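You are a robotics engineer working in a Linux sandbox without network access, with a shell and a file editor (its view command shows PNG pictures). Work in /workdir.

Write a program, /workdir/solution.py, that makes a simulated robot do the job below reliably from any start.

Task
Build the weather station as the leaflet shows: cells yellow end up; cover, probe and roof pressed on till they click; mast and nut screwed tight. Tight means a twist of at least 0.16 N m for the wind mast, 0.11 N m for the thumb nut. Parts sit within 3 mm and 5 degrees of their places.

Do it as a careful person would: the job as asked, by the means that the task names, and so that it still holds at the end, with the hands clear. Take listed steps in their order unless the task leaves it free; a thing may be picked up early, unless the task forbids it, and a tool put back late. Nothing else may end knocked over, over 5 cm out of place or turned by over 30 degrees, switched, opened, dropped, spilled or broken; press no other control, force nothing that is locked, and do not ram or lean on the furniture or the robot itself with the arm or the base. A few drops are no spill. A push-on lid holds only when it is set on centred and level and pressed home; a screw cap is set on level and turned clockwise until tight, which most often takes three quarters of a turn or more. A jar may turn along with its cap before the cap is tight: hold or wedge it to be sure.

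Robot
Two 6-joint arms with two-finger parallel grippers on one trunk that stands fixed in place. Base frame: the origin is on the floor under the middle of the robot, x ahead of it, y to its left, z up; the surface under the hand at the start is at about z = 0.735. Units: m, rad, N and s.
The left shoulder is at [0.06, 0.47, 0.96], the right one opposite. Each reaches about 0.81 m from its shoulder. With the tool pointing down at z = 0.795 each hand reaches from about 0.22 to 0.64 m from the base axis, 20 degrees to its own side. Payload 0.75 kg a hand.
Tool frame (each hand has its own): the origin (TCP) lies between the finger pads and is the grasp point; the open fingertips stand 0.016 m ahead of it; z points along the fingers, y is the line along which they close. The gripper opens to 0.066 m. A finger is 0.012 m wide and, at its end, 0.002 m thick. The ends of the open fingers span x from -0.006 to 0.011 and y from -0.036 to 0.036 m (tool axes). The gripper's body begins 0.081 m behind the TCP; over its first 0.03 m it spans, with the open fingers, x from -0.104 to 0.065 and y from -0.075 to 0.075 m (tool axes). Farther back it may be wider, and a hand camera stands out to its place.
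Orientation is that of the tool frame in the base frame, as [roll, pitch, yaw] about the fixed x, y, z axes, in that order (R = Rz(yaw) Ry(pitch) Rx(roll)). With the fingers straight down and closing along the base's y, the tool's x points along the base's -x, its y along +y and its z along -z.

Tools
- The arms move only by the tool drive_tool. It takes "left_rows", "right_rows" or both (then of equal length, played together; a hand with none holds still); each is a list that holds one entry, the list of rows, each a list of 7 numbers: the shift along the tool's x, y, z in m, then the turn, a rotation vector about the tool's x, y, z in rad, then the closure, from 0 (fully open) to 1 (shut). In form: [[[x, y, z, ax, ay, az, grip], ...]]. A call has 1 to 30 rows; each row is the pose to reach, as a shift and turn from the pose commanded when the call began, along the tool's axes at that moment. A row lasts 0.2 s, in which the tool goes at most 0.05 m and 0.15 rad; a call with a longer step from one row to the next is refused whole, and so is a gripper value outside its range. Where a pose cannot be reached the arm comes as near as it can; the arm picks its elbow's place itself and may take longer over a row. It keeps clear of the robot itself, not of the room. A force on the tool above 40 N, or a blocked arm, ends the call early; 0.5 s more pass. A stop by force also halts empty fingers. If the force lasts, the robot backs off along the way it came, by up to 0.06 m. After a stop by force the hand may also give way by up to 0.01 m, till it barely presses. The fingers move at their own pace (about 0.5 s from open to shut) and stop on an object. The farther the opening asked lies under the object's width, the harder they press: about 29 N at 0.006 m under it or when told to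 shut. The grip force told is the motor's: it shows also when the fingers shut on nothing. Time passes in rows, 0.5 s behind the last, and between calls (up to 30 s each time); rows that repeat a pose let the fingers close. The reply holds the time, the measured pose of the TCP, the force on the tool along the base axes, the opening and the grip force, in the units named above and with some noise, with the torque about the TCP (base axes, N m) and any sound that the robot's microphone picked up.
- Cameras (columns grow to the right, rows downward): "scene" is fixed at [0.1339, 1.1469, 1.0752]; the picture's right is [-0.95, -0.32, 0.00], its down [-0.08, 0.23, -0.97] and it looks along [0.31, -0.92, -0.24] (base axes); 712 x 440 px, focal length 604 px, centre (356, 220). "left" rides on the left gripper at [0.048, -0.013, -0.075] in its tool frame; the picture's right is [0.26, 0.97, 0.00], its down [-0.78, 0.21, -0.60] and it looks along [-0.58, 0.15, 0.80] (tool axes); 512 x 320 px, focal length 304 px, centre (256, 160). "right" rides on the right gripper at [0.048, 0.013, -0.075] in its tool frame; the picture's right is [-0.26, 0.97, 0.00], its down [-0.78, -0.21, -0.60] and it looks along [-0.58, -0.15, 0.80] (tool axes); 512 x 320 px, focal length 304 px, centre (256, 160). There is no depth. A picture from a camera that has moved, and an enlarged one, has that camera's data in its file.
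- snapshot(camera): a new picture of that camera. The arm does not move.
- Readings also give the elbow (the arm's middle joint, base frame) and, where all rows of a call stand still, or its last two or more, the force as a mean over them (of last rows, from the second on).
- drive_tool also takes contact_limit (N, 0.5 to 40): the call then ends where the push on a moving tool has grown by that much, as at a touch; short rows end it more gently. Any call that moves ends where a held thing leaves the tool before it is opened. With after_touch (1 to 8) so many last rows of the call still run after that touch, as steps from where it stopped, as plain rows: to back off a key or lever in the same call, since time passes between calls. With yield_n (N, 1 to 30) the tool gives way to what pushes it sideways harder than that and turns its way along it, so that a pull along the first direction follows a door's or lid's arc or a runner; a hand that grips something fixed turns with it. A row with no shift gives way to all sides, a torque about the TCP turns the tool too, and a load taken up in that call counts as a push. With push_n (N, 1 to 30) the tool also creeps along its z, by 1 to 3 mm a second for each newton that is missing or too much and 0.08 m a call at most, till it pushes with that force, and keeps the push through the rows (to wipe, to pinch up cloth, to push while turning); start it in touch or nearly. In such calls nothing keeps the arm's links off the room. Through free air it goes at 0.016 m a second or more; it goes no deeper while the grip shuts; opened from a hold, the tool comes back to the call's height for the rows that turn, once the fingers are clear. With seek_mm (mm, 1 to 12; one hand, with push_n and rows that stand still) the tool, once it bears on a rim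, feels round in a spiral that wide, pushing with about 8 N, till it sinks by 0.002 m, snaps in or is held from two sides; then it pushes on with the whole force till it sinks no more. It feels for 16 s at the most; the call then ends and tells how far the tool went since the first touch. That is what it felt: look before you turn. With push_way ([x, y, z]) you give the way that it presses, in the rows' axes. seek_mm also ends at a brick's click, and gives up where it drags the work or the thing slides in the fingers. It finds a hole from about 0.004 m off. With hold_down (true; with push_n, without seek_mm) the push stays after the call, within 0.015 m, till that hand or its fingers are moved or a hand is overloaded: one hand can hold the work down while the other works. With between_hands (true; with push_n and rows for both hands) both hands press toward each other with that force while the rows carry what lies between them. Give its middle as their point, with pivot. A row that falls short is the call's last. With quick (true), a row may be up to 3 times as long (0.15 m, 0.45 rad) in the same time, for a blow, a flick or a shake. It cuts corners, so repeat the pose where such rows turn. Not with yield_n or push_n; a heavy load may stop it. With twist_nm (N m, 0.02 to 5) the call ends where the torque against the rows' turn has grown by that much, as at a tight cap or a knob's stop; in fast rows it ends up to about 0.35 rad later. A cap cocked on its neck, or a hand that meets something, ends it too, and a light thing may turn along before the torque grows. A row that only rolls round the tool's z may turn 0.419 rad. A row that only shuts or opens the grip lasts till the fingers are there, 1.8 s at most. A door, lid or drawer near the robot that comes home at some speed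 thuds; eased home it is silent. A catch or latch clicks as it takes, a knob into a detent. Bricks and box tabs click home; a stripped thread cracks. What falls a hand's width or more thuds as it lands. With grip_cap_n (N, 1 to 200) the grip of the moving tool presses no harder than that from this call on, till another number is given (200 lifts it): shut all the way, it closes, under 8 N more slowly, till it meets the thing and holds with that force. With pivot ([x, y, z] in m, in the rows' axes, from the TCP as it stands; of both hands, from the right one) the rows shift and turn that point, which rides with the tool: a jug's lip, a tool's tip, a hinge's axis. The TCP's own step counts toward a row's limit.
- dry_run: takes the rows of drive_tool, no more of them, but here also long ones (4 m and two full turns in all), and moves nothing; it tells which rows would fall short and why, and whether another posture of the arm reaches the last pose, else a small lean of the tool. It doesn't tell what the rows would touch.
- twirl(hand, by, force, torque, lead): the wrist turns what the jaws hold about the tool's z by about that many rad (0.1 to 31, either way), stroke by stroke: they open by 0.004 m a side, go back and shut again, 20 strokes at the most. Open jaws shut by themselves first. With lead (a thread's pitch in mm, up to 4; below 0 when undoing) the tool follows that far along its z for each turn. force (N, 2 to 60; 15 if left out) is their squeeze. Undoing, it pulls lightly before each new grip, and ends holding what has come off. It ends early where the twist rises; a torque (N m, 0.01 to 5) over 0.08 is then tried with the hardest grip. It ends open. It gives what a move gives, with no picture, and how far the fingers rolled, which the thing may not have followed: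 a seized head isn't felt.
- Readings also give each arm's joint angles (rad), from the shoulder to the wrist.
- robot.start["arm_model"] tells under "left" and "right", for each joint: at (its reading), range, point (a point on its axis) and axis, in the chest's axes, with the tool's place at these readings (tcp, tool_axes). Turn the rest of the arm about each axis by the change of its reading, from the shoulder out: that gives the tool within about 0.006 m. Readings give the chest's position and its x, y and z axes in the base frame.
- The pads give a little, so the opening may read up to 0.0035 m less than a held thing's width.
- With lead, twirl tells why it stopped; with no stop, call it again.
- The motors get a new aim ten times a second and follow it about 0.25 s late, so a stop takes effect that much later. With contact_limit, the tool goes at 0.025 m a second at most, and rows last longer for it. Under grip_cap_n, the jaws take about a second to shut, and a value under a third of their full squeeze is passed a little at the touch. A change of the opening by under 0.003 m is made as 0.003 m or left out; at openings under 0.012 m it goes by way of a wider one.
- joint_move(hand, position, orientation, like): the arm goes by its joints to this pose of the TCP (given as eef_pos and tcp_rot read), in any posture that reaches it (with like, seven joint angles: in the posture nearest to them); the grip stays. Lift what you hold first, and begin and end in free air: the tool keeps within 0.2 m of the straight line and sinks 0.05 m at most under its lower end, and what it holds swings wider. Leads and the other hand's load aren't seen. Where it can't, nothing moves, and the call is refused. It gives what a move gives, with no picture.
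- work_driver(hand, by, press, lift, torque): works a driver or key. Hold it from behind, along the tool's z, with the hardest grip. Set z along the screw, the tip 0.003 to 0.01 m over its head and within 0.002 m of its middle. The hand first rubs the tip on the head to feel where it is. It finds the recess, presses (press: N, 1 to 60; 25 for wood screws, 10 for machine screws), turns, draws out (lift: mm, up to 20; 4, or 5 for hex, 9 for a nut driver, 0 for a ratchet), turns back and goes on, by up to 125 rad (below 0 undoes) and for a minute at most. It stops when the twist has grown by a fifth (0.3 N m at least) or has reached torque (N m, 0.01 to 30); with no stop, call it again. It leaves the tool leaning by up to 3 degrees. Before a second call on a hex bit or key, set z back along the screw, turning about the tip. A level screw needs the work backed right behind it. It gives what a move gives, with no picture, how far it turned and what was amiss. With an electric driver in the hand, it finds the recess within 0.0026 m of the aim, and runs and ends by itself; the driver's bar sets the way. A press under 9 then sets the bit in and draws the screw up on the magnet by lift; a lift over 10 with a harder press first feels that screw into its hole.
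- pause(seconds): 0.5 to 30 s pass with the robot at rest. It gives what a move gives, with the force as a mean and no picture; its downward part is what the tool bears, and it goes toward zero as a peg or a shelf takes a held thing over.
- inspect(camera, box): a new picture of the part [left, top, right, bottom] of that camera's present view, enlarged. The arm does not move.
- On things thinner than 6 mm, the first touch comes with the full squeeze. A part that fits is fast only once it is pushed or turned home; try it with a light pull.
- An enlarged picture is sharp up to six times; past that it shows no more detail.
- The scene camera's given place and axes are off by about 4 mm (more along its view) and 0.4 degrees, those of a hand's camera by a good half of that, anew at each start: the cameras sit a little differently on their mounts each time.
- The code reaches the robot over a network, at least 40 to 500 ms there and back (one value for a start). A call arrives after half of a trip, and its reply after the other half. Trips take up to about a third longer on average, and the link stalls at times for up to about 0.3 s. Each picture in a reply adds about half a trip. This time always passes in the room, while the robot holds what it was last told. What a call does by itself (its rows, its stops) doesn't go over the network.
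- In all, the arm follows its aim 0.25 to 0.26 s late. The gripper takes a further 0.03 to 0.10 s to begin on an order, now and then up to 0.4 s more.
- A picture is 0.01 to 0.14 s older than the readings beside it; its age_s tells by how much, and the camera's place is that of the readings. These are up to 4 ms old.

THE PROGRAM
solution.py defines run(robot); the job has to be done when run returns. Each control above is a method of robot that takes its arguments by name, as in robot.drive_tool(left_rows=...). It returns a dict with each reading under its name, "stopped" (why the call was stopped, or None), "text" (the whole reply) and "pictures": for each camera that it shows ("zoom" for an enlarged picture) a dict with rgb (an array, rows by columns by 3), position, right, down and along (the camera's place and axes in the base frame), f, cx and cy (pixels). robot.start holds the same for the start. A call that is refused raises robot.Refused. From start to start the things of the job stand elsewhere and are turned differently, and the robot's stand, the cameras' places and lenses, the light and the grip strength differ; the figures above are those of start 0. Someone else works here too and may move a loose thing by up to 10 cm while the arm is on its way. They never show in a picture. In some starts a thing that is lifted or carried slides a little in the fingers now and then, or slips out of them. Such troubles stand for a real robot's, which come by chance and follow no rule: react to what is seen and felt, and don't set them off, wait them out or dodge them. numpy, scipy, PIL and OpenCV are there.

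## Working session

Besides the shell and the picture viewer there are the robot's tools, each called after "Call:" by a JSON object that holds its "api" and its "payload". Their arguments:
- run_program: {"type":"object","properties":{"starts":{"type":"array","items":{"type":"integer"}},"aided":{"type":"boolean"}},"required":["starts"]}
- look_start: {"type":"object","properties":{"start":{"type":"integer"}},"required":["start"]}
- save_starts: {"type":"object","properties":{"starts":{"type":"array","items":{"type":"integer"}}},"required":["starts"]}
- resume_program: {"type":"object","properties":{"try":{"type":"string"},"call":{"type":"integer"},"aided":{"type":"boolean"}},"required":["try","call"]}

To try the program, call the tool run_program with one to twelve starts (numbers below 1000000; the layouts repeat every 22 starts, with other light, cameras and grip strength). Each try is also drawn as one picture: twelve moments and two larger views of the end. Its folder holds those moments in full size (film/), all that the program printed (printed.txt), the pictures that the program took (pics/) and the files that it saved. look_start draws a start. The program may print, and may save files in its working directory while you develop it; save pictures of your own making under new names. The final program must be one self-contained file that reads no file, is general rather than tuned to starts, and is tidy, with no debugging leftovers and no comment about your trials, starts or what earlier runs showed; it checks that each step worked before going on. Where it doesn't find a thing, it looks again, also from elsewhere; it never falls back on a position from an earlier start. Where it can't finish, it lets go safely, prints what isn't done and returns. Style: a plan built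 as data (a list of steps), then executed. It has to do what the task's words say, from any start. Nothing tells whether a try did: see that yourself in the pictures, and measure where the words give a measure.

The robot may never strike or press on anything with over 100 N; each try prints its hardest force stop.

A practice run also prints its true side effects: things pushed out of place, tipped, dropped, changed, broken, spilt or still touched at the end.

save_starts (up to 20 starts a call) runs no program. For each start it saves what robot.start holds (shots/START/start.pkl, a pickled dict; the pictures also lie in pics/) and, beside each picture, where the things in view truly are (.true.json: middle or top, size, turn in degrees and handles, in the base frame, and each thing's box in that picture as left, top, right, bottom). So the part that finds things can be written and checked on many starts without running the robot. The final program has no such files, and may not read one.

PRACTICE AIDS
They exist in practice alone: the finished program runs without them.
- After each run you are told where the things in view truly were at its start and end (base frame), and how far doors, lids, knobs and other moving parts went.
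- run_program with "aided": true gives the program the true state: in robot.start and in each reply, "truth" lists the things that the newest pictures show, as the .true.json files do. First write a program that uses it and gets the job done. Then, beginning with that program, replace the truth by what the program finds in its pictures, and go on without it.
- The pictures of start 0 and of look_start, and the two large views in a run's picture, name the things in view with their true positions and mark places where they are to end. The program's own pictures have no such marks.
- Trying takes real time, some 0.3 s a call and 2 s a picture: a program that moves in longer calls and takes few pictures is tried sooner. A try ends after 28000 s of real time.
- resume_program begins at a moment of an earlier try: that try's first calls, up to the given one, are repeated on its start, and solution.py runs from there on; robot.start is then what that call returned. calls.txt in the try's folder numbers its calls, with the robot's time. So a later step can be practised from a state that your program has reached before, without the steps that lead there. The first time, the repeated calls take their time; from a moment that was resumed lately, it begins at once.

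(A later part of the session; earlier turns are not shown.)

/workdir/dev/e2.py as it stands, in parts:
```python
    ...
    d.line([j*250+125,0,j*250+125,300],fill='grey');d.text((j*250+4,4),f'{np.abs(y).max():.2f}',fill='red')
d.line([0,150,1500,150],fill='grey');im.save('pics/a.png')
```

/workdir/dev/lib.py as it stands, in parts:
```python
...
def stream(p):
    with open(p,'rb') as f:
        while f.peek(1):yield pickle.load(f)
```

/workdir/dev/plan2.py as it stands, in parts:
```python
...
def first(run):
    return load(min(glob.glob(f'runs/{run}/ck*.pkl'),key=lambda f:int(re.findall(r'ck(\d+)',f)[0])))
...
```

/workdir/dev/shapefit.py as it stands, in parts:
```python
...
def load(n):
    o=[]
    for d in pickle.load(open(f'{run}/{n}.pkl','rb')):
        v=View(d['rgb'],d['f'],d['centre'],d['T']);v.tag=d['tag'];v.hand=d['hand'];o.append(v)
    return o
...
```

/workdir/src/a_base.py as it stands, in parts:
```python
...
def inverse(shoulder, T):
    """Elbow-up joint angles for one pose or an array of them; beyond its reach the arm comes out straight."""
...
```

```bash
cd /workdir && cat dev/plan2.py dev/why2.py dev/lib.py dev/harness.py dev/build.py dev/t_full.py dev/sub.py dev/lint.py dev/t_parts.py; ls runs/039_start24 | head -80; ls runs/039_start24/pics | wc -l
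```

```text
exec(open('dev/lib.py').read())
import copy,re
def first(run):
    return load(min(glob.glob(f'runs/{run}/ck*.pkl'),key=lambda f:int(re.findall(r'ck(\d+)',f)[0])))
def pick_cost(b,th): s=Site(th,b.rooms(th));return cheapest_way(s,s,[])[0]/2
if sys.argv[0].endswith('plan2.py'):
  for run in sys.argv[2:]:
    b=first(run);out=[];t0=time.time();now={id(t):pick_cost(b,t) for t in b.loose}
    for step in PLAN:
        S=b.seat(step);c=[t for t in b.loose if t.kind==step.part]
        if not c: out.append(step.part+' MISSING');b.built.append(Thing(step.part,S));continue
        th=max(c,key=lambda t:norm(t.middle-S[:3,3]));rooms=b.rooms(th)
        start=Site(th,rooms);goal=Site(th.at(S),rooms,step.travel*MM+HOVER,float(sys.argv[1])*DEG*bool(step.twists),True)
        p=cheapest_way(start,start,[])[0]/2;g=cheapest_way(goal,goal,[])[0]/2;d=cheapest_way(start,goal,[])[0]
        if d>3: out.append(f'{step.part}{np.round(th.middle[:2],2)} now {now[id(th)]:.1f} then {p:.1f} goal {g:.1f} direct {d:.1f} via {cheapest_way(start,goal,b.stages(th,rooms))[0]:.1f}')
        th.T=S;b.loose.remove(th);b.built.append(th)
    print(run,f'{time.time()-t0:.0f}s',np.round(b.base.T[:2,3],2),'\n    '+'\n    '.join(out),flush=True)
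exec(open('dev/plan2.py').read())
names='tipA tipB rootA rootB rail wrist motor camera limb'.split()
def gaps(room,q,width):
    T,(elbow,wrist,_)=room.arm.hand_at(q),arm_points(room.arm.shoulder,q)
    sol=[(p,T,m) for p,m in zip(hand_shape(round(width/MM)).solids,HAND_MARGINS)]+[(LIMB.solids[0],limb(elbow,wrist).T,10*MM)]
    return np.array([room.gap(p,P,.03,k>1)-m for k,(p,P,m) in enumerate(sol)])
if sys.argv[0].endswith('why2.py'):
 for run,kind,xy in (('039_start31','louvre',(.626,.068)),('039_start30','vane',(.634,.037)),('039_start26','vane',(.64,.07))):
    b=first(run);th=min((t for t in b.loose if t.kind==kind),key=lambda t:norm(t.middle[:2]-xy));rooms=b.rooms(th);span,low,_=GRIPS[kind][0];res=[]
    for arm in b.arms:
      for tilt in range(10,75,3):
        for roll in (0,15,-15,30,-30,180,165,-165):
          st=Style(tilt*DEG,roll*DEG,span,low,None)
          H=np.array([pose(th.T[:3,3],rot_z(a*DEG))@st.grip for a in range(-120,121,3)]);H=shifted(H,ground_lift(H,np.full(len(H),st.opening),b.mat)[:,None]*UP);Q=arm.joints(H)
          for a,q,ok,h in zip(range(-120,121,3),Q,arm.in_range(Q),H):
            if ok and abs(h[2,1])<.3:
                g=gaps(rooms[arm],q,st.opening);res.append((g.min(),arm.name,tilt,roll,a,names[g.argmin()],q[2],q[4],g))
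    print(run,kind,len(res))
    for r in sorted(res,key=lambda r:-r[0])[:5]+sorted([r for r in res if r[3] in(0,180)],key=lambda r:-r[0])[:4]: print(f'  {r[0]*1e3:.1f}',*r[1:6],f'q3={r[6]:.2f} q5={r[7]:.2f}',mm(r[8]))
import sys,glob,pickle,time;sys.path.insert(0,'dev')
from PIL import ImageDraw
from sheet import *
for f in sorted(glob.glob('src/*.py')):exec(compile(open(f).read(),f,'exec'))
exec(compile(open('dev/harness.py').read(),'harness','exec'))
def draw(v,ths,scene=None,g=.6): return overlay(v,ths,scene or ths,g)
def kind_of(t): return t['name'].split()[-1]
def load(p): return restore(pickle.load(open(p,'rb')),None)
def layout(st):
    b=load('runs/013_start1/ck83.pkl')
    if st in(1,3): return load(f'runs/013_start{st}/ck83.pkl')
    V,m,bs,tr=pickle.load(open(f'dev/v{st}.pkl','rb'));b.mat.T=m;b.base.T=bs
    for f in b.fixtures:f.T=m
    b.loose=[Thing(k,T) for k,T in pickle.load(open(f'dev/f{st}.pkl','rb'))];return b
def kept(p):
    vs,ts,n=pickle.load(open(p,'rb'));V=[]
    for png,f,c,T,free,g in vs:
        v=View(cv2.imdecode(png,1),f,c,T);v.free=np.unpackbits(free)[:v.free.size].reshape(v.free.shape)>0;v.gain=g;V.append(v)
    S=[Thing(k,T,hand_shape(abs(w)) if k=='hand' else LIMB if k=='limb' else None) for k,T,w in ts];return V,S[:n],S
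class A:pass
def stream(p):
    with open(p,'rb') as f:
        while f.peek(1):yield pickle.load(f)


# ==== dev harness
import pickle,base64,time,sys,zlib,traceback
from PIL import Image
np.set_printoptions(suppress=True,precision=2,linewidth=200)
WANT=collections.Counter(cell=2,cover=1,probe=1,louvre=4,roof=1,tube=1,funnel=1,mast=1,rotor=1,ring=1,vane=1,nut=1)
class Proxy:
    def __init__(s,robot,n=0): s._r=robot;s.n=n;s.clock=0;s.start=robot.start;s.Refused=robot.Refused;s.log=open('log.txt','w',buffering=1)
    def __getattr__(s,name):
        f=getattr(s._r,name)
        def call(**k):
            s.n+=1;r=s.last=f(**k);s.clock=r.get('clock',s.clock)
            if name not in('snapshot','inspect'):
                extra=[l for l in r['text'].split('\n') if not l.startswith(('clock','left_','right_','chest','left joints','right joints','stops so far'))]
                o={a:b for a,b in k.items() if not a.endswith('_rows')}
                if extra or r.get('stopped'): say(f'  [{s.n}] {o}',r.get('stopped'),' | '.join(extra)[:400])
            return r
        return call
PX=None
def say(*a):
    t=' '.join(f'{x:.2f}' if isinstance(x,float) else str(x) for x in a)
    if PX: PX.log.write(t+'\n')
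    else: print(t)
note=say
def mm(v): return np.round(np.asarray(v)*1e3,1)
def d6(A,B): d=difference(A,B);return f'{mm(d[:3])}mm {np.round(d[3:]/DEG,1)}deg'
def state(b):
    ths=[b.mat,b.base]+b.fixtures+b.built+b.loose
    ix=lambda t:None if t is None else ths.index(t)
    return dict(things=[(t.kind,t.T,{k:v for k,v in t.__dict__.items() if k not in('kind','T','shape')}) for t in ths],fix=[ix(t) for t in b.fixtures],built=[ix(t) for t in b.built],loose=[ix(t) for t in b.loose],
      arms=[{k:(ix(v) if k=='load' else v) for k,v in a.__dict__.items() if k not in('robot','other','engaged')} for a in b.arms],n=PX.n if PX else 0)
def restore(s,robot,cls=None):
    cls=cls or globals().get('Builder',Bench);b=cls.__new__(cls);ths=[Thing(k,T) for k,T,_ in s['things']]
    for t,(_,_,e) in zip(ths,s['things']): t.__dict__.update(e)
    b.mat,b.base=ths[:2];b.fixtures,b.built,b.loose=[[ths[i] for i in s[k]] for k in('fix','built','loose')];b.chance=np.random.default_rng(0);b.arms=[]
    for d in s['arms']:
        a=Arm.__new__(Arm);a.clicked=a.adrift=False;a.engaged=None;a.drift=99;a.__dict__.update(d);a.adopt(np.r_[a.errors,np.zeros(17)][:17]);a.robot=robot;a.load=None if d['load'] is None else ths[d['load']];b.arms.append(a)
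    b.arms[0].other,b.arms[1].other=b.arms[::-1];b.placed=None;b.windings=0;b.fast=b.upset=b.stale=False;b.surveyed=True;b.mishaps=(Trouble,robot.Refused) if robot else Trouble
    return b
def checkpoint(b,tag=''):
    pickle.dump(state(b),open(f'ck{PX.n}.pkl','wb'));say(f'== checkpoint {PX.n} {tag} real={time.time()-T0:.0f} cpu={time.process_time():.0f} sim={PX.clock:.0f}')
T0=time.time()
def overlay(v,ths,scene,g=.65):
    im=(255*(np.clip(v.rgb*v.gain,0,255)/255.)**g).astype(np.uint8)
    for th in ths:
        if v.depth(th.middle)<.03:continue
        P,N,I=outline(v,th,in_line(v.eye,th,scene),70 if th.kind!='base' else 300)
        for u in v.project(P): cv2.circle(im,(int(u[0]*16-8),int(u[1]*16-8)),14,(0,255,0) if th is ths[0] else (255,0,255),-1,shift=4)
    return im
def keep(tag,views,ths,scene):
    ims=[cv2.resize(overlay(v,ths,scene),(640,400),interpolation=cv2.INTER_AREA) for v in views]
    Image.fromarray(np.hstack(ims)).save(f'o{PX.n:04d}_{tag}.jpg',quality=88)
    pickle.dump(([(cv2.imencode('.png',v.rgb)[1],v.f,v.centre,v.T,np.packbits(v.free),v.gain) for v in views],[(t.kind,t.T,round(t.shape.solids[0].points[:,1].min()*2e3) if t.kind=='hand' else None) for t in ths+[t for t in scene if t not in ths]],len(ths)),open(f'o{PX.n:04d}_{tag}.pkl','wb'))
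def begin(robot):
    global PX
    if CK:
        s=pickle.loads(zlib.decompress(base64.b64decode(CK)));PX=Proxy(robot,s['n']);b=restore(s,PX)
        for a in b.arms:
            old=a.read;a.take(robot.start);say('resumed',a.name,d6(old,a.read),mm(a.width))
            if not a.load: a.rebase()
        return b
    PX=Proxy(robot);return Builder(PX)
MOTION=[];WAYS=[]
_play=Arm.play
def _logged(self,aims,**o):
    r=_play(self,aims,**o)
    with open('motion.pkl','ab') as f:pickle.dump((PX.n,self.name,self.shoulder,self.aim,self.read,self.force,self.torque,self.width),f)
    return r
Arm.play=_logged
# usage: build.py tail.py [checkpoint.pkl]   |  build.py final
import sys,glob,base64,zlib
s=''.join(open(f).read() for f in sorted(glob.glob('src/*.py')))
if sys.argv[1]!='final':
    ck=base64.b64encode(zlib.compress(open(sys.argv[2],'rb').read())).decode() if len(sys.argv)>2 else ''
    s+=open('dev/harness.py').read()+open('dev/x_common.py').read()+f'CK={ck!r}\n'+open(sys.argv[1]).read()
compile(s,'solution.py','exec');open('solution.py','w').write(s);print(len(s.splitlines()),'lines')
def run(robot): drive(robot,PLAN)
def sub(f,a,b,n=1):
    f=f if '/' in f else __import__('glob').glob(f'src/{f}_*.py')[0]
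    s=open(f).read();assert s.count(a)==n,(f,a,s.count(a));open(f,'w').write(s.replace(a,b))
import symtable,builtins,sys,ast,re
s=open('solution.py').read();t=symtable.symtable(s,'s','exec');top={x.get_name() for x in t.get_symbols() if x.is_assigned() or x.is_imported() or x.is_namespace()}
used=set()
def walk(t):
    for x in t.get_symbols():
        if x.is_referenced() and (x.is_global() or t.get_type()=='module'):
            used.add(x.get_name())
            if x.get_name() not in top and not hasattr(builtins,x.get_name()): print('undefined',x.get_name(),'in',t.get_name())
    for c in t.get_children(): walk(c)
walk(t);print('unused',sorted(top-used))
tree=ast.parse(s);attrs={n.attr for n in ast.walk(tree) if isinstance(n,ast.Attribute)}
defs={f.name for c in ast.walk(tree) if isinstance(c,ast.ClassDef) for f in c.body if isinstance(f,ast.FunctionDef)}
stored={n.attr for n in ast.walk(tree) if isinstance(n,ast.Attribute) and isinstance(n.ctx,ast.Store)}|{n.target.id for n in ast.walk(tree) if isinstance(n,ast.AnnAssign)}
print('unused methods',sorted(d for d in defs-attrs if not d.startswith('__')))
print('unknown attrs',sorted({n.attr for n in ast.walk(tree) if isinstance(n,ast.Attribute) and isinstance(n.value,ast.Name) and n.value.id in('self','arm','hold','step','thing','site','builder','watcher')}-defs-stored))
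def run(robot): drive(robot,[PLAN[k] for k in (11,12,13,14,15)])
calls.txt
ck1014.pkl
ck1184.pkl
ck134.pkl
ck1354.pkl
ck1524.pkl
ck1694.pkl
ck178.pkl
ck1864.pkl
ck2034.pkl
ck255.pkl
ck304.pkl
ck354.pkl
ck401.pkl
ck450.pkl
ck495.pkl
ck545.pkl
ck585.pkl
ck629.pkl
ck844.pkl
ck87.pkl
film.png
log.txt
motion.pkl
o0093_look_cell.jpg
o0093_look_cell.pkl
o0096_pre_cell.jpg
o0096_pre_cell.pkl
o0108_hover_cell.jpg
o0108_hover_cell.pkl
o0134_done_cell.jpg
o0134_done_cell.pkl
o0139_look_cell.jpg
o0139_look_cell.pkl
o0142_pre_cell.jpg
o0142_pre_cell.pkl
o0152_hover_cell.jpg
o0152_hover_cell.pkl
o0178_done_cell.jpg
o0178_done_cell.pkl
o0184_look_cover.jpg
o0184_look_cover.pkl
o0188_pre_cover.jpg
o0188_pre_cover.pkl
o0207_look_cover.jpg
o0207_look_cover.pkl
o0210_pre_cover.jpg
o0210_pre_cover.pkl
o0221_hover_cover.jpg
o0221_hover_cover.pkl
o0255_done_cover.jpg
o0255_done_cover.pkl
o0260_look_probe.jpg
o0260_look_probe.pkl
o0263_pre_probe.jpg
o0263_pre_probe.pkl
o0277_hover_probe.jpg
o0277_hover_probe.pkl
o0304_done_probe.jpg
o0304_done_probe.pkl
o0310_look_louvre.jpg
o0310_look_louvre.pkl
o0314_pre_louvre.jpg
o0314_pre_louvre.pkl
o0325_hover_louvre.jpg
o0325_hover_louvre.pkl
o0354_done_louvre.jpg
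o0354_done_louvre.pkl
o0359_look_louvre.jpg
o0359_look_louvre.pkl
o0363_pre_louvre.jpg
o0363_pre_louvre.pkl
o0375_hover_louvre.jpg
o0375_hover_louvre.pkl
o0401_done_louvre.jpg
o0401_done_louvre.pkl
o0406_look_louvre.jpg
o0406_look_louvre.pkl
o0409_pre_louvre.jpg
o0409_pre_louvre.pkl
0ls: cannot access 'runs/039_start24/pics': No such file or directory
```

```bash
cd /workdir && cat dev/x_common.py; ls runs/039_start24 | tail -75 | tr '\n' ' '; echo; grep -vE "swoop|  low" runs/039_start24/log.txt | sed -n '/checkpoint 629/,$p' | cut -c1-220 | head -60; du -sh runs; nproc; free -g; df -h /workdir
```

```text
import os
START=int(os.getcwd().split('start')[-1]) if 'start' in os.getcwd() else -1
_stock=Bench.take_stock
def _kept_stock(self,wanted):
    _stock(self,wanted);checkpoint(self,'stock')
Bench.take_stock=_kept_stock
def drive(robot,steps):
    b=begin(robot)
    try:
        for step in steps:
            say('#### step',PLAN.index(step),step.part)
            if not b.carry_out(step): say('GAVE UP',step.part);print('GAVE UP',step.part);break
            checkpoint(b,'done '+step.part)
        else: say('ALL DONE');print('ALL DONE')
        b.withdraw(step)
    except Exception: say(traceback.format_exc());print(traceback.format_exc()[-600:])
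o0255_done_cover.pkl o0260_look_probe.jpg o0260_look_probe.pkl o0263_pre_probe.jpg o0263_pre_probe.pkl o0277_hover_probe.jpg o0277_hover_probe.pkl o0304_done_probe.jpg o0304_done_probe.pkl o0310_look_louvre.jpg o0310_look_louvre.pkl o0314_pre_louvre.jpg o0314_pre_louvre.pkl o0325_hover_louvre.jpg o0325_hover_louvre.pkl o0354_done_louvre.jpg o0354_done_louvre.pkl o0359_look_louvre.jpg o0359_look_louvre.pkl o0363_pre_louvre.jpg o0363_pre_louvre.pkl o0375_hover_louvre.jpg o0375_hover_louvre.pkl o0401_done_louvre.jpg o0401_done_louvre.pkl o0406_look_louvre.jpg o0406_look_louvre.pkl o0409_pre_louvre.jpg o0409_pre_louvre.pkl o0422_hover_louvre.jpg o0422_hover_louvre.pkl o0450_done_louvre.jpg o0450_done_louvre.pkl o0454_look_louvre.jpg o0454_look_louvre.pkl o0458_pre_louvre.jpg o0458_pre_louvre.pkl o0471_hover_louvre.jpg o0471_hover_louvre.pkl o0495_done_louvre.jpg o0495_done_louvre.pkl o0500_look_roof.jpg o0500_look_roof.pkl o0503_pre_roof.jpg o0503_pre_roof.pkl o0516_hover_roof.jpg o0516_hover_roof.pkl o0545_done_roof.jpg o0545_done_roof.pkl o0551_look_tube.jpg o0551_look_tube.pkl o0556_pre_tube.jpg o0556_pre_tube.pkl o0566_hover_tube.jpg o0566_hover_tube.pkl o0585_done_tube.jpg o0585_done_tube.pkl o0592_look_funnel.jpg o0592_look_funnel.pkl o0596_pre_funnel.jpg o0596_pre_funnel.pkl o0608_hover_funnel.jpg o0608_hover_funnel.pkl o0629_done_funnel.jpg o0629_done_funnel.pkl o0636_look_mast.jpg o0636_look_mast.pkl o0640_pre_mast.jpg o0640_pre_mast.pkl o0662_look_mast.jpg o0662_look_mast.pkl o0666_pre_mast.jpg o0666_pre_mast.pkl printed.txt solution.py 
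== checkpoint 629 done funnel real=3104 cpu=118 sim=1753
#### step 11 mast
examine mast (0.889763779527559, 113) 0.76 [0.4 0.2 0.6]mm [0.1 0.  0.2]deg [ 537.2 -116.8  835.7] 0.27
hold right 28.00 Style(tilt=0.4886921905584123, roll=0, span=18, low=-6, azimuth=None, along=60, endwise=False) 1.20 [0.41 0.   0.75]
pre (0.9615384615384616, 25) 0.96 [0.4 0.1 0.3]mm [ 0.1 -0.1  0. ]deg
shut 16.60 18 [-0.  -0.7  0.1]mm [-0.2 -0.1 -0. ]deg
down [ 1.2 -1.4  2.2]mm [-0.3  0.3  0.3]deg
examine mast (0.8384615384615385, 109) 0.59 [-0.1  0.4  3.9]mm [ 0.4 -3.3  0.6]deg [329.3   1.1 750.1] 97.61
hold left 0.00 Style(tilt=0.0, roll=0, span=18, low=-6, azimuth=None, along=60, endwise=False) 0.15 [0.44 0.34 0.76]
pre (0.9142857142857143, 32) 0.91 [-0.2  0.1 -0.2]mm [ 0.  0. -0.]deg
shut 16.60 18 [0.4 0.1 1.2]mm [-0.  -0.2  0.1]deg
  [670] {} stopped in row 7 (left hand): the held thing left the tool; the commanded pose is now the measured one stopped in row 7 (left hand): the held thing left the tool; the commanded pose is now the measured one
TROUBLE mast the left arm was stopped: stopped in row 7 (left hand): the held thing left the tool; the commanded pose is now the measured one
base [0.18, 0.67]
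stock 4 {'mast': 1} []
== checkpoint 844 stock real=3687 cpu=149 sim=2225
TROUBLE mast the mast is nowhere to be seen
base [0.14, 0.58]
stock 4 {'mast': 1} []
== checkpoint 1014 stock real=4076 cpu=172 sim=2565
TROUBLE mast the mast is nowhere to be seen
base [0.2, 0.71]
stock 4 {'mast': 1} []
== checkpoint 1184 stock real=4459 cpu=195 sim=2911
TROUBLE mast the mast is nowhere to be seen
base [0.18, 0.64]
stock 4 {'mast': 1} []
== checkpoint 1354 stock real=4735 cpu=217 sim=3250
TROUBLE mast the mast is nowhere to be seen
base [0.16, 0.69]
stock 4 {'mast': 1} []
== checkpoint 1524 stock real=5012 cpu=241 sim=3585
TROUBLE mast the mast is nowhere to be seen
base [0.14, 0.64]
stock 4 {'mast': 1} []
== checkpoint 1694 stock real=5309 cpu=263 sim=3928
TROUBLE mast the mast is nowhere to be seen
base [0.18, 0.64]
stock 4 {'mast': 1} []
== checkpoint 1864 stock real=5649 cpu=286 sim=4272
TROUBLE mast the mast is nowhere to be seen
base [0.18, 0.61]
stock 4 {'mast': 1} []
== checkpoint 2034 stock real=5973 cpu=308 sim=4606
TROUBLE mast the mast is nowhere to be seen
GAVE UP mast
1.4G	runs
2
               total        used        free      shared  buff/cache   available
Mem:               3           0           3           0           0           3
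Swap:              0           0           0
Filesystem      Size  Used Avail Use% Mounted on
/dev/vda        252G  3.0G   79G   4% /
```

View /workdir/runs/039_start30/film.png

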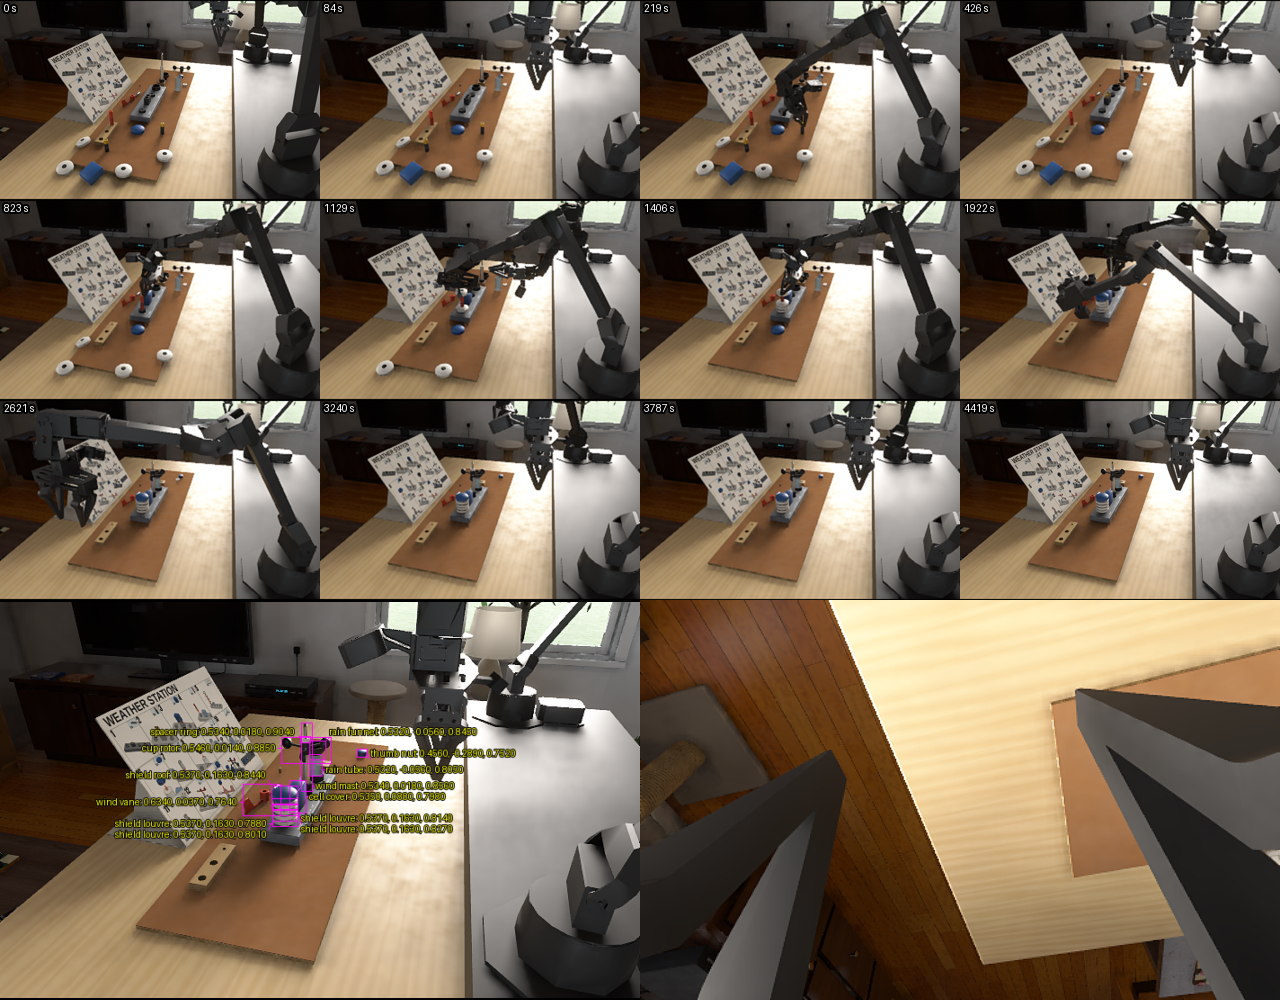

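```bash
cd /workdir && cat > dev/dist.py <<'E'
import json,glob,numpy as np
for st in range(20):
    T={}
    for f in glob.glob(f'shots/{st}/pics/*.true.json'):
        d=json.load(open(f))
        for t in (d if isinstance(d,list) else d.get('things',d.get('objects'))):
            m=t.get('middle',t.get('top'));T[(t['name'],tuple(np.round(m,3)))]=t
    base=[k[1] for k in T if 'base' in k[0]]
    if not base: print(st,[k[0] for k in T]);continue
    b=base[0]
    print(st,b[:2],[(k[0].split()[-1],k[1][:2],T[k].get('turn')) for k in T if k[1][0]>b[0]+.03 and abs(k[1][1]-b[1])<.2 and 'leaf' not in k[0]])
E
python3 dev/dist.py 2>&1 | sed 's/np.float64//g' | cut -c1-400; cat shots/8/pics/*scene.true.json | head -c 1500
```

```text
Traceback (most recent call last):
  File "/workdir/dev/dist.py", line 7, in <module>
    m=t.get('middle',t.get('top'));T[(t['name'],tuple(np.round(m,3)))]=t
                                                      ~~~~~~~~^^^^^
TypeError: unsupported operand type(s) for *: 'NoneType' and 'float'
{"time_s": 0.0, "things": [{"name": "penlight cell", "centre": [0.43, 0.253, 0.769], "size": [0.014, 0.014, 0.05], "yaw": 114.0, "tilt": 0, "foot_top_z": [0.744, 0.794], "box": [311, 170, 318, 191]}, {"name": "penlight cell", "centre": [0.59, 0.397, 0.769], "size": [0.014, 0.014, 0.05], "yaw": -95.0, "tilt": 0, "foot_top_z": [0.744, 0.794], "box": [358, 143, 364, 162]}, {"name": "shield louvre", "centre": [0.499, 0.471, 0.75], "size": [0.052, 0.052, 0.013], "yaw": -7.0, "tilt": 0, "foot_top_z": [0.744, 0.757], "box": [312, 150, 331, 159]}, {"name": "shield louvre", "centre": [0.392, 0.373, 0.75], "size": [0.052, 0.052, 0.013], "yaw": 107.0, "tilt": 0, "foot_top_z": [0.744, 0.757], "box": [280, 166, 300, 177]}, {"name": "shield louvre", "centre": [0.684,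 0.504, 0.746], "size": [0.052, 0.052, 0.013], "yaw": 178.0, "tilt": 11, "foot_top_z": [0.735, 0.758], "box": [372, 142, 390, 148]}, {"name": "shield louvre", "centre": [0.694, 0.376, 0.75], "size": [0.052, 0.052, 0.013], "yaw": 161.0, "tilt": 19, "foot_top_z": [0.733, 0.766], "box": [395, 154, 409, 164]}, {"name": "rain tube", "centre": [0.442, -0.128, 0.779], "size": [0.034, 0.034, 0.07], "yaw": 31.0, "tilt": 0, "foot_top_z": [0.744, 0.814], "box": [361, 233, 380, 277]}, {"name": "rain funnel", "centre": [0.541, -0.244, 0.76], "size": [0.052, 0.052, 0.032], "yaw": 75.0, "tilt": 0, "foot_top_z": [0.744, 0.776], "box": [434, 274, 466, 302]}, {"name": "cup rotor", "centre": [0.462, -0.419, 0.752], "size": [0.1, 0.111, 0.03], "ya
```

```bash
cd /workdir && sed -i "s/t.get('middle',t.get('top'))/t.get('centre',t.get('top',(0,0,0)))/; s/T\[k\].get('turn')/T[k].get('yaw')/" dev/dist.py && python3 dev/dist.py 2>&1 | sed 's/np.float64//g' | cut -c1-400
```

```text
0 ['penlight cell', 'penlight cell', 'shield louvre', 'shield louvre', 'shield louvre', 'shield louvre', 'rain tube', 'rain funnel', 'cup rotor', 'spacer ring', 'wind vane', 'cell cover', 'temperature probe', 'shield roof', 'wind mast', 'thumb nut']
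1 ['penlight cell', 'penlight cell', 'shield louvre', 'shield louvre', 'shield louvre', 'shield louvre', 'rain tube', 'rain funnel', 'cup rotor', 'spacer ring', 'wind vane', 'cell cover', 'temperature probe', 'shield roof', 'wind mast', 'thumb nut']
2 ['penlight cell', 'penlight cell', 'shield louvre', 'shield louvre', 'shield louvre', 'shield louvre', 'rain tube', 'rain funnel', 'cup rotor', 'spacer ring', 'wind vane', 'cell cover', 'temperature probe', 'shield roof', 'wind mast', 'thumb nut']
3 ['penlight cell', 'penlight cell', 'shield louvre', 'shield louvre', 'shield louvre', 'shield louvre', 'rain tube', 'rain funnel', 'cup rotor', 'spacer ring', 'wind vane', 'cell cover', 'temperature probe', 'shield roof', 'wind mast', 'thumb nut']
4 ['penlight cell', 'penlight cell', 'shield louvre', 'shield louvre', 'shield louvre', 'shield louvre', 'rain tube', 'rain funnel', 'cup rotor', 'spacer ring', 'wind vane', 'cell cover', 'temperature probe', 'shield roof', 'wind mast', 'thumb nut']
5 ['penlight cell', 'penlight cell', 'shield louvre', 'shield louvre', 'shield louvre', 'shield louvre', 'rain tube', 'rain funnel', 'cup rotor', 'spacer ring', 'wind vane', 'cell cover', 'temperature probe', 'shield roof', 'wind mast', 'thumb nut']
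6 ['penlight cell', 'penlight cell', 'shield louvre', 'shield louvre', 'shield louvre', 'shield louvre', 'rain tube', 'rain funnel', 'cup rotor', 'spacer ring', 'wind vane', 'cell cover', 'temperature probe', 'shield roof', 'wind mast', 'thumb nut']
7 ['penlight cell', 'penlight cell', 'shield louvre', 'shield louvre', 'shield louvre', 'shield louvre', 'rain tube', 'rain funnel', 'cup rotor', 'spacer ring', 'wind vane', 'cell cover', 'temperature probe', 'shield roof', 'wind mast', 'thumb nut']
8 ['penlight cell', 'penlight cell', 'shield louvre', 'shield louvre', 'shield louvre', 'shield louvre', 'rain tube', 'rain funnel', 'cup rotor', 'spacer ring', 'wind vane', 'cell cover', 'temperature probe', 'shield roof', 'wind mast', 'thumb nut']
9 ((0.54), (0.1)) [('louvre', ((0.626), (0.068)), -4.0)]
10 ['penlight cell', 'penlight cell', 'shield louvre', 'shield louvre', 'shield louvre', 'shield louvre', 'rain tube', 'rain funnel', 'cup rotor', 'spacer ring', 'wind vane', 'cell cover', 'temperature probe', 'shield roof', 'wind mast', 'thumb nut']
11 ['penlight cell', 'penlight cell', 'shield louvre', 'shield louvre', 'shield louvre', 'shield louvre', 'rain tube', 'rain funnel', 'cup rotor', 'spacer ring', 'wind vane', 'cell cover', 'temperature probe', 'shield roof', 'wind mast', 'thumb nut']
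12 ['penlight cell', 'penlight cell', 'shield louvre', 'shield louvre', 'shield louvre', 'shield louvre', 'rain tube', 'rain funnel', 'cup rotor', 'spacer ring', 'wind vane', 'cell cover', 'temperature probe', 'shield roof', 'wind mast', 'thumb nut']
13 ['penlight cell', 'penlight cell', 'shield louvre', 'shield louvre', 'shield louvre', 'shield louvre', 'rain tube', 'rain funnel', 'cup rotor', 'spacer ring', 'wind vane', 'cell cover', 'temperature probe', 'shield roof', 'wind mast', 'thumb nut']
14 ['penlight cell', 'penlight cell', 'shield louvre', 'shield louvre', 'shield louvre', 'shield louvre', 'rain tube', 'rain funnel', 'cup rotor', 'spacer ring', 'wind vane', 'cell cover', 'temperature probe', 'shield roof', 'wind mast', 'thumb nut']
15 ['penlight cell', 'penlight cell', 'shield louvre', 'shield louvre', 'shield louvre', 'shield louvre', 'rain tube', 'rain funnel', 'cup rotor', 'spacer ring', 'wind vane', 'cell cover', 'temperature probe', 'shield roof', 'wind mast', 'thumb nut']
16 ['penlight cell', 'penlight cell', 'shield louvre', 'shield louvre', 'shield louvre', 'shield louvre', 'rain tube', 'rain funnel', 'cup rotor', 'spacer ring', 'wind vane', 'cell cover', 'temperature probe', 'shield roof', 'wind mast', 'thumb nut']
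17 ['penlight cell', 'penlight cell', 'shield louvre', 'shield louvre', 'shield louvre', 'shield louvre', 'rain tube', 'rain funnel', 'cup rotor', 'spacer ring', 'wind vane', 'cell cover', 'temperature probe', 'shield roof', 'wind mast', 'thumb nut']
18 ['penlight cell', 'penlight cell', 'shield louvre', 'shield louvre', 'shield louvre', 'shield louvre', 'rain tube', 'rain funnel', 'cup rotor', 'spacer ring', 'wind vane', 'cell cover', 'temperature probe', 'shield roof', 'wind mast', 'thumb nut']
19 ['penlight cell', 'penlight cell', 'shield louvre', 'shield louvre', 'shield louvre', 'shield louvre', 'rain tube', 'rain funnel', 'cup rotor', 'spacer ring', 'wind vane', 'cell cover', 'temperature probe', 'shield roof', 'wind mast', 'thumb nut']
```

```bash
cd /workdir && cat > dev/dist.py <<'E'
import json,glob,numpy as np,sys
def truth(st):
    T={}
    for f in glob.glob(f'shots/{st}/pics/*.true.json'):
        for t in json.load(open(f))['things']:
            if 'centre' in t: T[(t['name'],tuple(t['centre']))]=t
    return list(T.values())
if sys.argv[0].endswith('dist.py'):
  for st in range(20):
    T=truth(st);m=[t for t in T if 'mast' in t['name']][0]['centre'];b=(m[0],round(m[1]+.225,3))
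    print(st,b,[(t['name'].split()[-1],t['centre'][:2],t['yaw']) for t in T if (t['centre'][0]>b[0]+.03 and abs(t['centre'][1]-b[1])<.2 or 'vane' in t['name']) ])
E
python3 dev/dist.py 2>&1 | cut -c1-400
```

```text
0 (0.54, 0.15) [('cell', [0.611, 0.104], 56.0), ('vane', [0.645, -0.026], -90.0)]
1 (0.54, 0.1) [('louvre', [0.645, 0.201], -153.0), ('ring', [0.571, -0.082], 6.0), ('vane', [0.567, -0.175], -178.0)]
2 (0.54, 0.1) [('vane', [0.615, -0.229], -10.0)]
3 (0.54, 0.05) [('vane', [0.645, -0.126], -90.0)]
4 (0.54, 0.05) [('vane', [0.641, 0.072], 86.0)]
5 (0.54, -0.05) [('vane', [0.636, -0.065], 81.0)]
6 (0.54, 0.05) [('vane', [0.426, 0.038], -117.0)]
7 (0.54, 0.05) [('vane', [0.645, -0.126], -90.0)]
8 (0.54, 0.05) [('vane', [0.634, 0.037], 79.0)]
9 (0.54, 0.1) [('louvre', [0.626, 0.068], -4.0), ('vane', [0.417, 0.067], 124.0)]
10 (0.54, 0.05) [('cell', [0.63, 0.208], 166.0), ('louvre', [0.643, 0.132], -127.0), ('vane', [0.645, -0.126], -90.0)]
11 (0.59, 0.05) [('vane', [0.699, -0.192], 66.0)]
12 (0.54, 0.05) [('vane', [0.645, -0.126], -90.0), ('cover', [0.639, 0.204], 49.0)]
13 (0.54, 0.1) [('louvre', [0.641, 0.186], 29.0), ('vane', [0.645, -0.076], -90.0)]
14 (0.54, -0.05) [('vane', [0.645, -0.226], -90.0)]
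15 (0.59, 0.05) [('vane', [0.453, -0.062], -12.0)]
16 (0.59, 0.0) [('vane', [0.695, -0.176], -90.0)]
17 (0.54, 0.05) [('vane', [0.645, -0.126], -90.0)]
18 (0.54, 0.05) [('vane', [0.645, -0.126], -90.0)]
19 (0.54, 0.05) [('vane', [0.645, -0.126], -90.0)]
```

```bash
cd /workdir && export OMP_NUM_THREADS=1 OPENBLAS_NUM_THREADS=1 && python3 - <<'E'
exec(open('dev/dist.py').read())
L=[]
for st in range(20):
    T=truth(st);m=[t for t in T if 'mast' in t['name']][0]['centre'];b=(m[0],round(m[1]+.225,3))
    for t in T:
        x,y,_=t['centre'];L.append((round(float(np.hypot(x-.06,abs(y)-.47)),3),st,t['name'].split()[-1],x,y,b,round(float(np.hypot(x,y)),3)))
for l in sorted(L)[::-1][:36]:print(l)
import cv2
im=np.full((700,1400,3),255,np.uint8)
for d,st,n,x,y,b,_ in L:
    u,v=int(700-(y-b[1])*1100),int(350-(x-b[0])*1100);cv2.putText(im,n[:3],(u-10,v+4),0,.4,(0,0,200) if b[0]>.55 else (0,0,0),1,16)
cv2.rectangle(im,(700-165,350-47),(700+165,350+47),(200,0,0));cv2.rectangle(im,(700-473,350-165),(700+473,350+165),(0,150,0));cv2.imwrite('pics/a.png',im)
E
time python3 dev/why2.py
```

```text
(0.734, 0, 'vane', 0.645, -0.026, (0.54, 0.15), 0.646)
(0.719, 8, 'vane', 0.634, 0.037, (0.54, 0.05), 0.635)
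(0.705, 13, 'vane', 0.645, -0.076, (0.54, 0.1), 0.649)
(0.704, 5, 'vane', 0.636, -0.065, (0.54, -0.05), 0.639)
(0.704, 4, 'vane', 0.641, 0.072, (0.54, 0.05), 0.645)
(0.7, 16, 'vane', 0.695, -0.176, (0.59, 0.0), 0.717)
(0.697, 11, 'vane', 0.699, -0.192, (0.59, 0.05), 0.725)
(0.694, 9, 'louvre', 0.626, 0.068, (0.54, 0.1), 0.63)
(0.687, 16, 'rotor', 0.745, -0.42, (0.59, 0.0), 0.855)
(0.685, 15, 'louvre', 0.745, 0.477, (0.59, 0.05), 0.885)
(0.679, 19, 'vane', 0.645, -0.126, (0.54, 0.05), 0.657)
(0.679, 18, 'vane', 0.645, -0.126, (0.54, 0.05), 0.657)
(0.679, 17, 'vane', 0.645, -0.126, (0.54, 0.05), 0.657)
(0.679, 12, 'vane', 0.645, -0.126, (0.54, 0.05), 0.657)
(0.679, 10, 'vane', 0.645, -0.126, (0.54, 0.05), 0.657)
(0.679, 7, 'vane', 0.645, -0.126, (0.54, 0.05), 0.657)
(0.679, 3, 'vane', 0.645, -0.126, (0.54, 0.05), 0.657)
(0.678, 16, 'cover', 0.738, 0.453, (0.59, 0.0), 0.866)
(0.677, 15, 'rotor', 0.726, -0.348, (0.59, 0.05), 0.805)
(0.675, 14, 'cover', 0.701, 0.26, (0.54, -0.05), 0.748)
(0.674, 10, 'louvre', 0.643, 0.132, (0.54, 0.05), 0.656)
(0.672, 11, 'cover', 0.73, 0.42, (0.59, 0.05), 0.842)
(0.67, 16, 'probe', 0.68, 0.215, (0.59, 0.0), 0.713)
(0.665, 9, 'funnel', 0.632, -0.13, (0.54, 0.1), 0.645)
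(0.661, 0, 'cell', 0.611, 0.104, (0.54, 0.15), 0.62)
(0.66, 9, 'rotor', 0.678, -0.239, (0.54, 0.1), 0.719)
(0.653, 15, 'probe', 0.68, 0.265, (0.59, 0.05), 0.73)
(0.653, 11, 'probe', 0.68, 0.265, (0.59, 0.05), 0.73)
(0.65, 19, 'rotor', 0.697, -0.339, (0.54, 0.05), 0.775)
(0.65, 0, 'rotor', 0.675, -0.259, (0.54, 0.15), 0.723)
(0.648, 6, 'louvre', 0.692, 0.327, (0.54, 0.05), 0.765)
(0.648, 3, 'rotor', 0.691, -0.322, (0.54, 0.05), 0.762)
(0.647, 13, 'louvre', 0.641, 0.186, (0.54, 0.1), 0.667)
(0.646, 14, 'probe', 0.63, 0.165, (0.54, -0.05), 0.651)
(0.646, 5, 'probe', 0.63, 0.165, (0.54, -0.05), 0.651)
(0.644, 1, 'louvre', 0.645, 0.201, (0.54, 0.1), 0.676)
039_start31 louvre 1191
  2.4 left 34 -30 -21 rail q3=0.66 q5=0.74 [ 7.1 25.3  5.5 26.   2.4 10.4 23.   5.8 20. ]
  2.1 left 34 -30 -24 camera q3=0.68 q5=0.72 [ 8.8 24.9  5.8 26.   7.   9.8 23.   2.1 20. ]
  0.7 left 34 165 -18 motor q3=0.69 q5=0.73 [13.4  8.5 13.8  6.5 10.   7.3  0.7 26.  20. ]
  -0.4 left 37 -15 -15 camera q3=0.70 q5=0.70 [10.9 17.9  6.5 14.3  7.   6.4 23.  -0.4 20. ]
  -1.0 left 37 165 -15 motor q3=0.75 q5=0.67 [12.6  4.2 12.8  1.6  1.8  3.1 -1.  26.  20. ]
  -6.0 left 37 180 -12 motor q3=0.72 q5=0.71 [ 0.8 10.2  3.4  8.   8.3  4.9 -6.  26.  20. ]
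  -6.3 left 43 0 -63 tipB q3=0.76 q5=0.66 [26.6 -6.3 26.   0.2 -2.2  0.4 23.  -4.3 20. ]
  -7.1 left 46 0 -66 camera q3=0.78 q5=0.67 [27.4 -6.9 26.  -5.6 -7.  -2.7 23.  -7.1 20. ]
  -7.1 left 46 0 -63 tipB q3=0.83 q5=0.61 [26.9 -7.1 26.  -3.1 -6.8 -3.3 23.  -6.8 20. ]
039_start30 vane 556
  -6.4 left 49 0 -57 rootB q3=0.76 q5=0.50 [28.8  6.6 25.8 -6.4 -1.8  0.8 23.  -4.  20. ]
  -8.1 left 46 15 -48 camera q3=0.78 q5=0.44 [28.8  2.9 26.  -6.  -5.   0.  23.  -8.1 20. ]
  -8.7 left 52 0 -57 rootB q3=0.82 q5=0.45 [28.8  4.9 23.2 -8.7 -4.8 -3.3 23.  -6.7 20. ]
  -9.0 left 46 15 -51 rootB q3=0.76 q5=0.48 [28.8  3.7 26.  -9.  -6.4  0.4 23.  -3.3 20. ]
  -9.0 left 49 15 -48 camera q3=0.85 q5=0.35 [28.8  1.9 26.  -8.9 -8.7 -3.4 23.  -9.  20. ]
  -6.4 left 49 0 -57 rootB q3=0.76 q5=0.50 [28.8  6.6 25.8 -6.4 -1.8  0.8 23.  -4.  20. ]
  -8.7 left 52 0 -57 rootB q3=0.82 q5=0.45 [28.8  4.9 23.2 -8.7 -4.8 -3.3 23.  -6.7 20. ]
  -9.6 left 52 0 -54 camera q3=0.86 q5=0.39 [27.9  5.9 21.4 -7.1 -4.8 -3.2 23.  -9.6 20. ]
  -9.6 left 49 0 -54 camera q3=0.80 q5=0.45 [28.8  6.8 22.6 -4.  -1.9  0.7 23.  -9.6 20. ]
039_start26 vane 1085
  6.2 left 43 -15 -60 rootB q3=0.70 q5=0.67 [28.5 13.  26.   6.2 12.6 18.  23.   6.2 20. ]
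  5.2 left 43 -15 -57 camera q3=0.75 q5=0.62 [28.3 13.2 26.   5.9 12.6 16.3 23.   5.2 20. ]
  3.4 left 46 -15 -63 camera q3=0.73 q5=0.67 [28.8 12.4 26.   5.  10.3 21.  23.   3.4 20. ]
  2.9 left 37 0 -45 camera q3=0.68 q5=0.66 [28.8 12.8 26.   3.1  9.3 16.3 23.   2.9 20. ]
  2.6 left 37 0 -48 rootB q3=0.66 q5=0.69 [28.8 12.1 26.   2.6  9.6 15.9 23.   7.6 20. ]
  2.9 left 37 0 -45 camera q3=0.68 q5=0.66 [28.8 12.8 26.   3.1  9.3 16.3 23.   2.9 20. ]
  2.6 left 37 0 -48 rootB q3=0.66 q5=0.69 [28.8 12.1 26.   2.6  9.6 15.9 23.   7.6 20. ]
  1.8 left 43 0 -60 rootB q3=0.71 q5=0.67 [28.8 12.1 26.   1.8  4.1 21.  23.   5.  20. ]
  1.6 left 40 0 -51 rootB q3=0.74 q5=0.62 [28.8 11.4 26.   1.6  6.9 14.3 23.   9.  20. ]
real	0m4.997s
user	0m4.847s
sys	0m0.096s
```

View /workdir/pics/a.png

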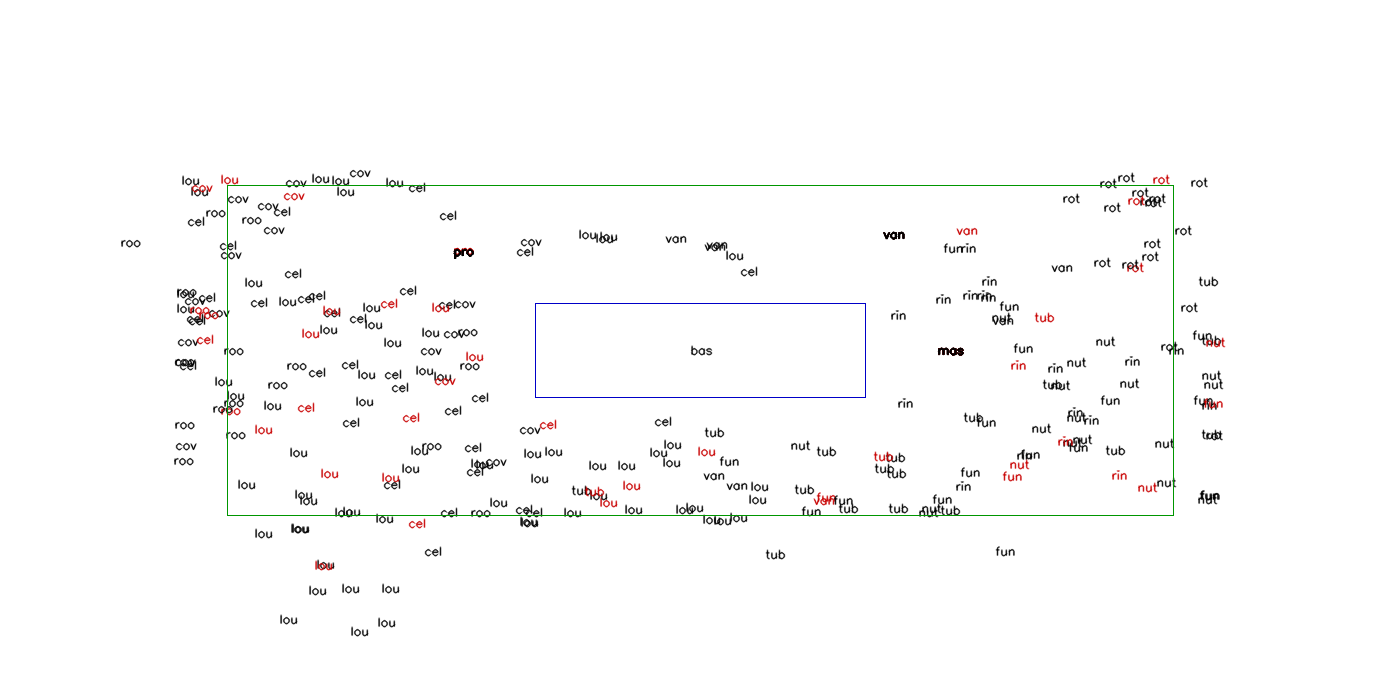

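```bash
cd /workdir && export OMP_NUM_THREADS=1 OPENBLAS_NUM_THREADS=1 && python3 - <<'E'
exec(open('dev/plan2.py').read())
s=pickle.load(open('shots/0/start.pkl','rb'))
print(s['arm_model']['left']['range'],s['arm_model']['right']['range'])
for st in range(22,34):
    b=first(f'039_start{st}');print(st,[np.round(a.errors[:6]*1e3) for a in b.arms])
# how near the limit have commands and readings come?
for st in range(22,34):
    M=list(stream(f'runs/039_start{st}/motion.pkl'))
    qa=np.array([inverse(m[2],m[3]) for m in M]);qr=np.array([inverse(m[2],m[4]) for m in M]);k=qr[:,1].argmax()
    print(st,'%.3f %.3f %.3f'%(qa[:,1].max(),qr[k,1],qa[k,1]),M[k][0],'q3min %.2f'%qr[:,2].min())
E
grep -h "reach\|limit" runs/0[2-3]*/log.txt | cut -c1-260 | sort | uniq | head -20
```

```text
[[-3.05433, 3.05433], [-1.81514, 1.22173], [0.0, 0.0], [0.03491, 3.10669], [-3.05433, 3.05433], [-1.8326, 2.19911], [-3.05433, 3.05433]] [[-3.05433, 3.05433], [-1.81514, 1.22173], [0.0, 0.0], [0.03491, 3.10669], [-3.05433, 3.05433], [-1.8326, 2.19911], [-3.05433, 3.05433]]
22 [array([-13.,  -6.,  -9.,  47.,  34.,  35.]), array([ 21.,   2.,  -5., -56.,   9.,  63.])]
23 [array([  9.,  -8.,  -2., -26.,  16., -95.]), array([ 2., -4., -7., -5., 16., 56.])]
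24 [array([-3.,  4., -0., 45., 42., -8.]), array([-18.,   7.,   7.,  93., -15.,  17.])]
25 [array([-15.,   9.,  -1.,  43.,  -0.,  22.]), array([-7.,  1.,  3., 18.,  8., -2.])]
26 [array([-19.,   2.,  -5.,  55.,  -1.,  38.]), array([-12.,  -1.,   7.,  29.,  -1.,  36.])]
27 [array([  7.,   4.,  -1., -24., -16.,  65.]), array([ 17.,   0., -10., -52.,   2., -73.])]
28 [array([  2.,  -7.,   3., -13., -11.,  -4.]), array([-21.,  -6.,   1.,  60.,  -0., -21.])]
29 [array([ 15.,   2.,   6.,  -3.,  57., -21.]), array([ 21., -11.,   1., -16.,  -6.,  31.])]
30 [array([ 2., -1., -3.,  4., -4., 23.]), array([ -3.,  -7., -11.,  17.,  -1.,  17.])]
31 [array([ 35.,   0.,  -2., -93., -12.,  44.]), array([ -3.,   3.,   2.,  19., -40.,  41.])]
32 [array([ 14.,   2.,   0., -25.,  27., -35.]), array([  6.,   0.,   5.,   3., -15., -26.])]
33 [array([ 14.,  -6.,   9., -35.,   1., -48.]), array([  2.,   1.,   2.,  -1.,  -5., -32.])]
22 1.177 1.186 1.177 1123 q3min 0.37
23 1.090 1.098 1.089 901 q3min 0.56
24 1.110 1.109 1.110 219 q3min 0.37
25 1.153 1.161 1.153 855 q3min 0.61
26 1.156 1.161 1.156 895 q3min 0.33
27 1.145 1.126 1.116 244 q3min 0.41
28 1.161 1.170 1.160 1096 q3min 0.52
29 1.132 1.137 1.132 1035 q3min 0.27
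30 1.175 1.188 1.175 194 q3min 0.44
31 0.990 1.000 0.987 459 q3min 0.38
32 1.157 1.161 1.157 918 q3min 0.53
33 1.152 1.154 1.152 351 q3min 0.31
  [1265] {} None right hand out of reach, approached as far as the arm can: row 9 (row 9: the arm would meet the robot's body; short by 0.014 m and 0.157 rad)
  [654] {} None left hand out of reach, approached as far as the arm can: row 28 (row 28: joint 6 at its end (1 is at the shoulder); short by 0.004 m and 0.052 rad)
  [655] {} None left hand out of reach, approached as far as the arm can: row 1 (row 1: joint 6 at its end (1 is at the shoulder); short by 0.008 m and 0.105 rad)
  [661] {} None left hand out of reach, approached as far as the arm can: row 4 (row 4: joint 6 at its end (1 is at the shoulder); short by 0.004 m and 0.052 rad)
  [662] {} None left hand out of reach, approached as far as the arm can: row 1 (row 1: joint 6 at its end (1 is at the shoulder); short by 0.008 m and 0.105 rad)
  [673] {} None left hand out of reach, approached as far as the arm can: row 6 (row 6: joint 4 at its end (1 is at the shoulder); short by 0.02 m and 0.105 rad)
  [675] {} None left hand out of reach, approached as far as the arm can: row 4 (row 4: joint 5 at its end (1 is at the shoulder); short by 0.012 m and 0.07 rad)
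  [676] {} None left hand out of reach, approached as far as the arm can: row 1 (row 1: joint 5 at its end (1 is at the shoulder); short by 0.015 m and 0.105 rad)
  [693] {} stopped in row 4 (right hand): the force on the tool passed its limit at 40 N (the readings are from after the stop); the commanded pose is now the measured one stopped in row 4 (right hand): the force on the tool passed its limit at 40 N (the readi
```

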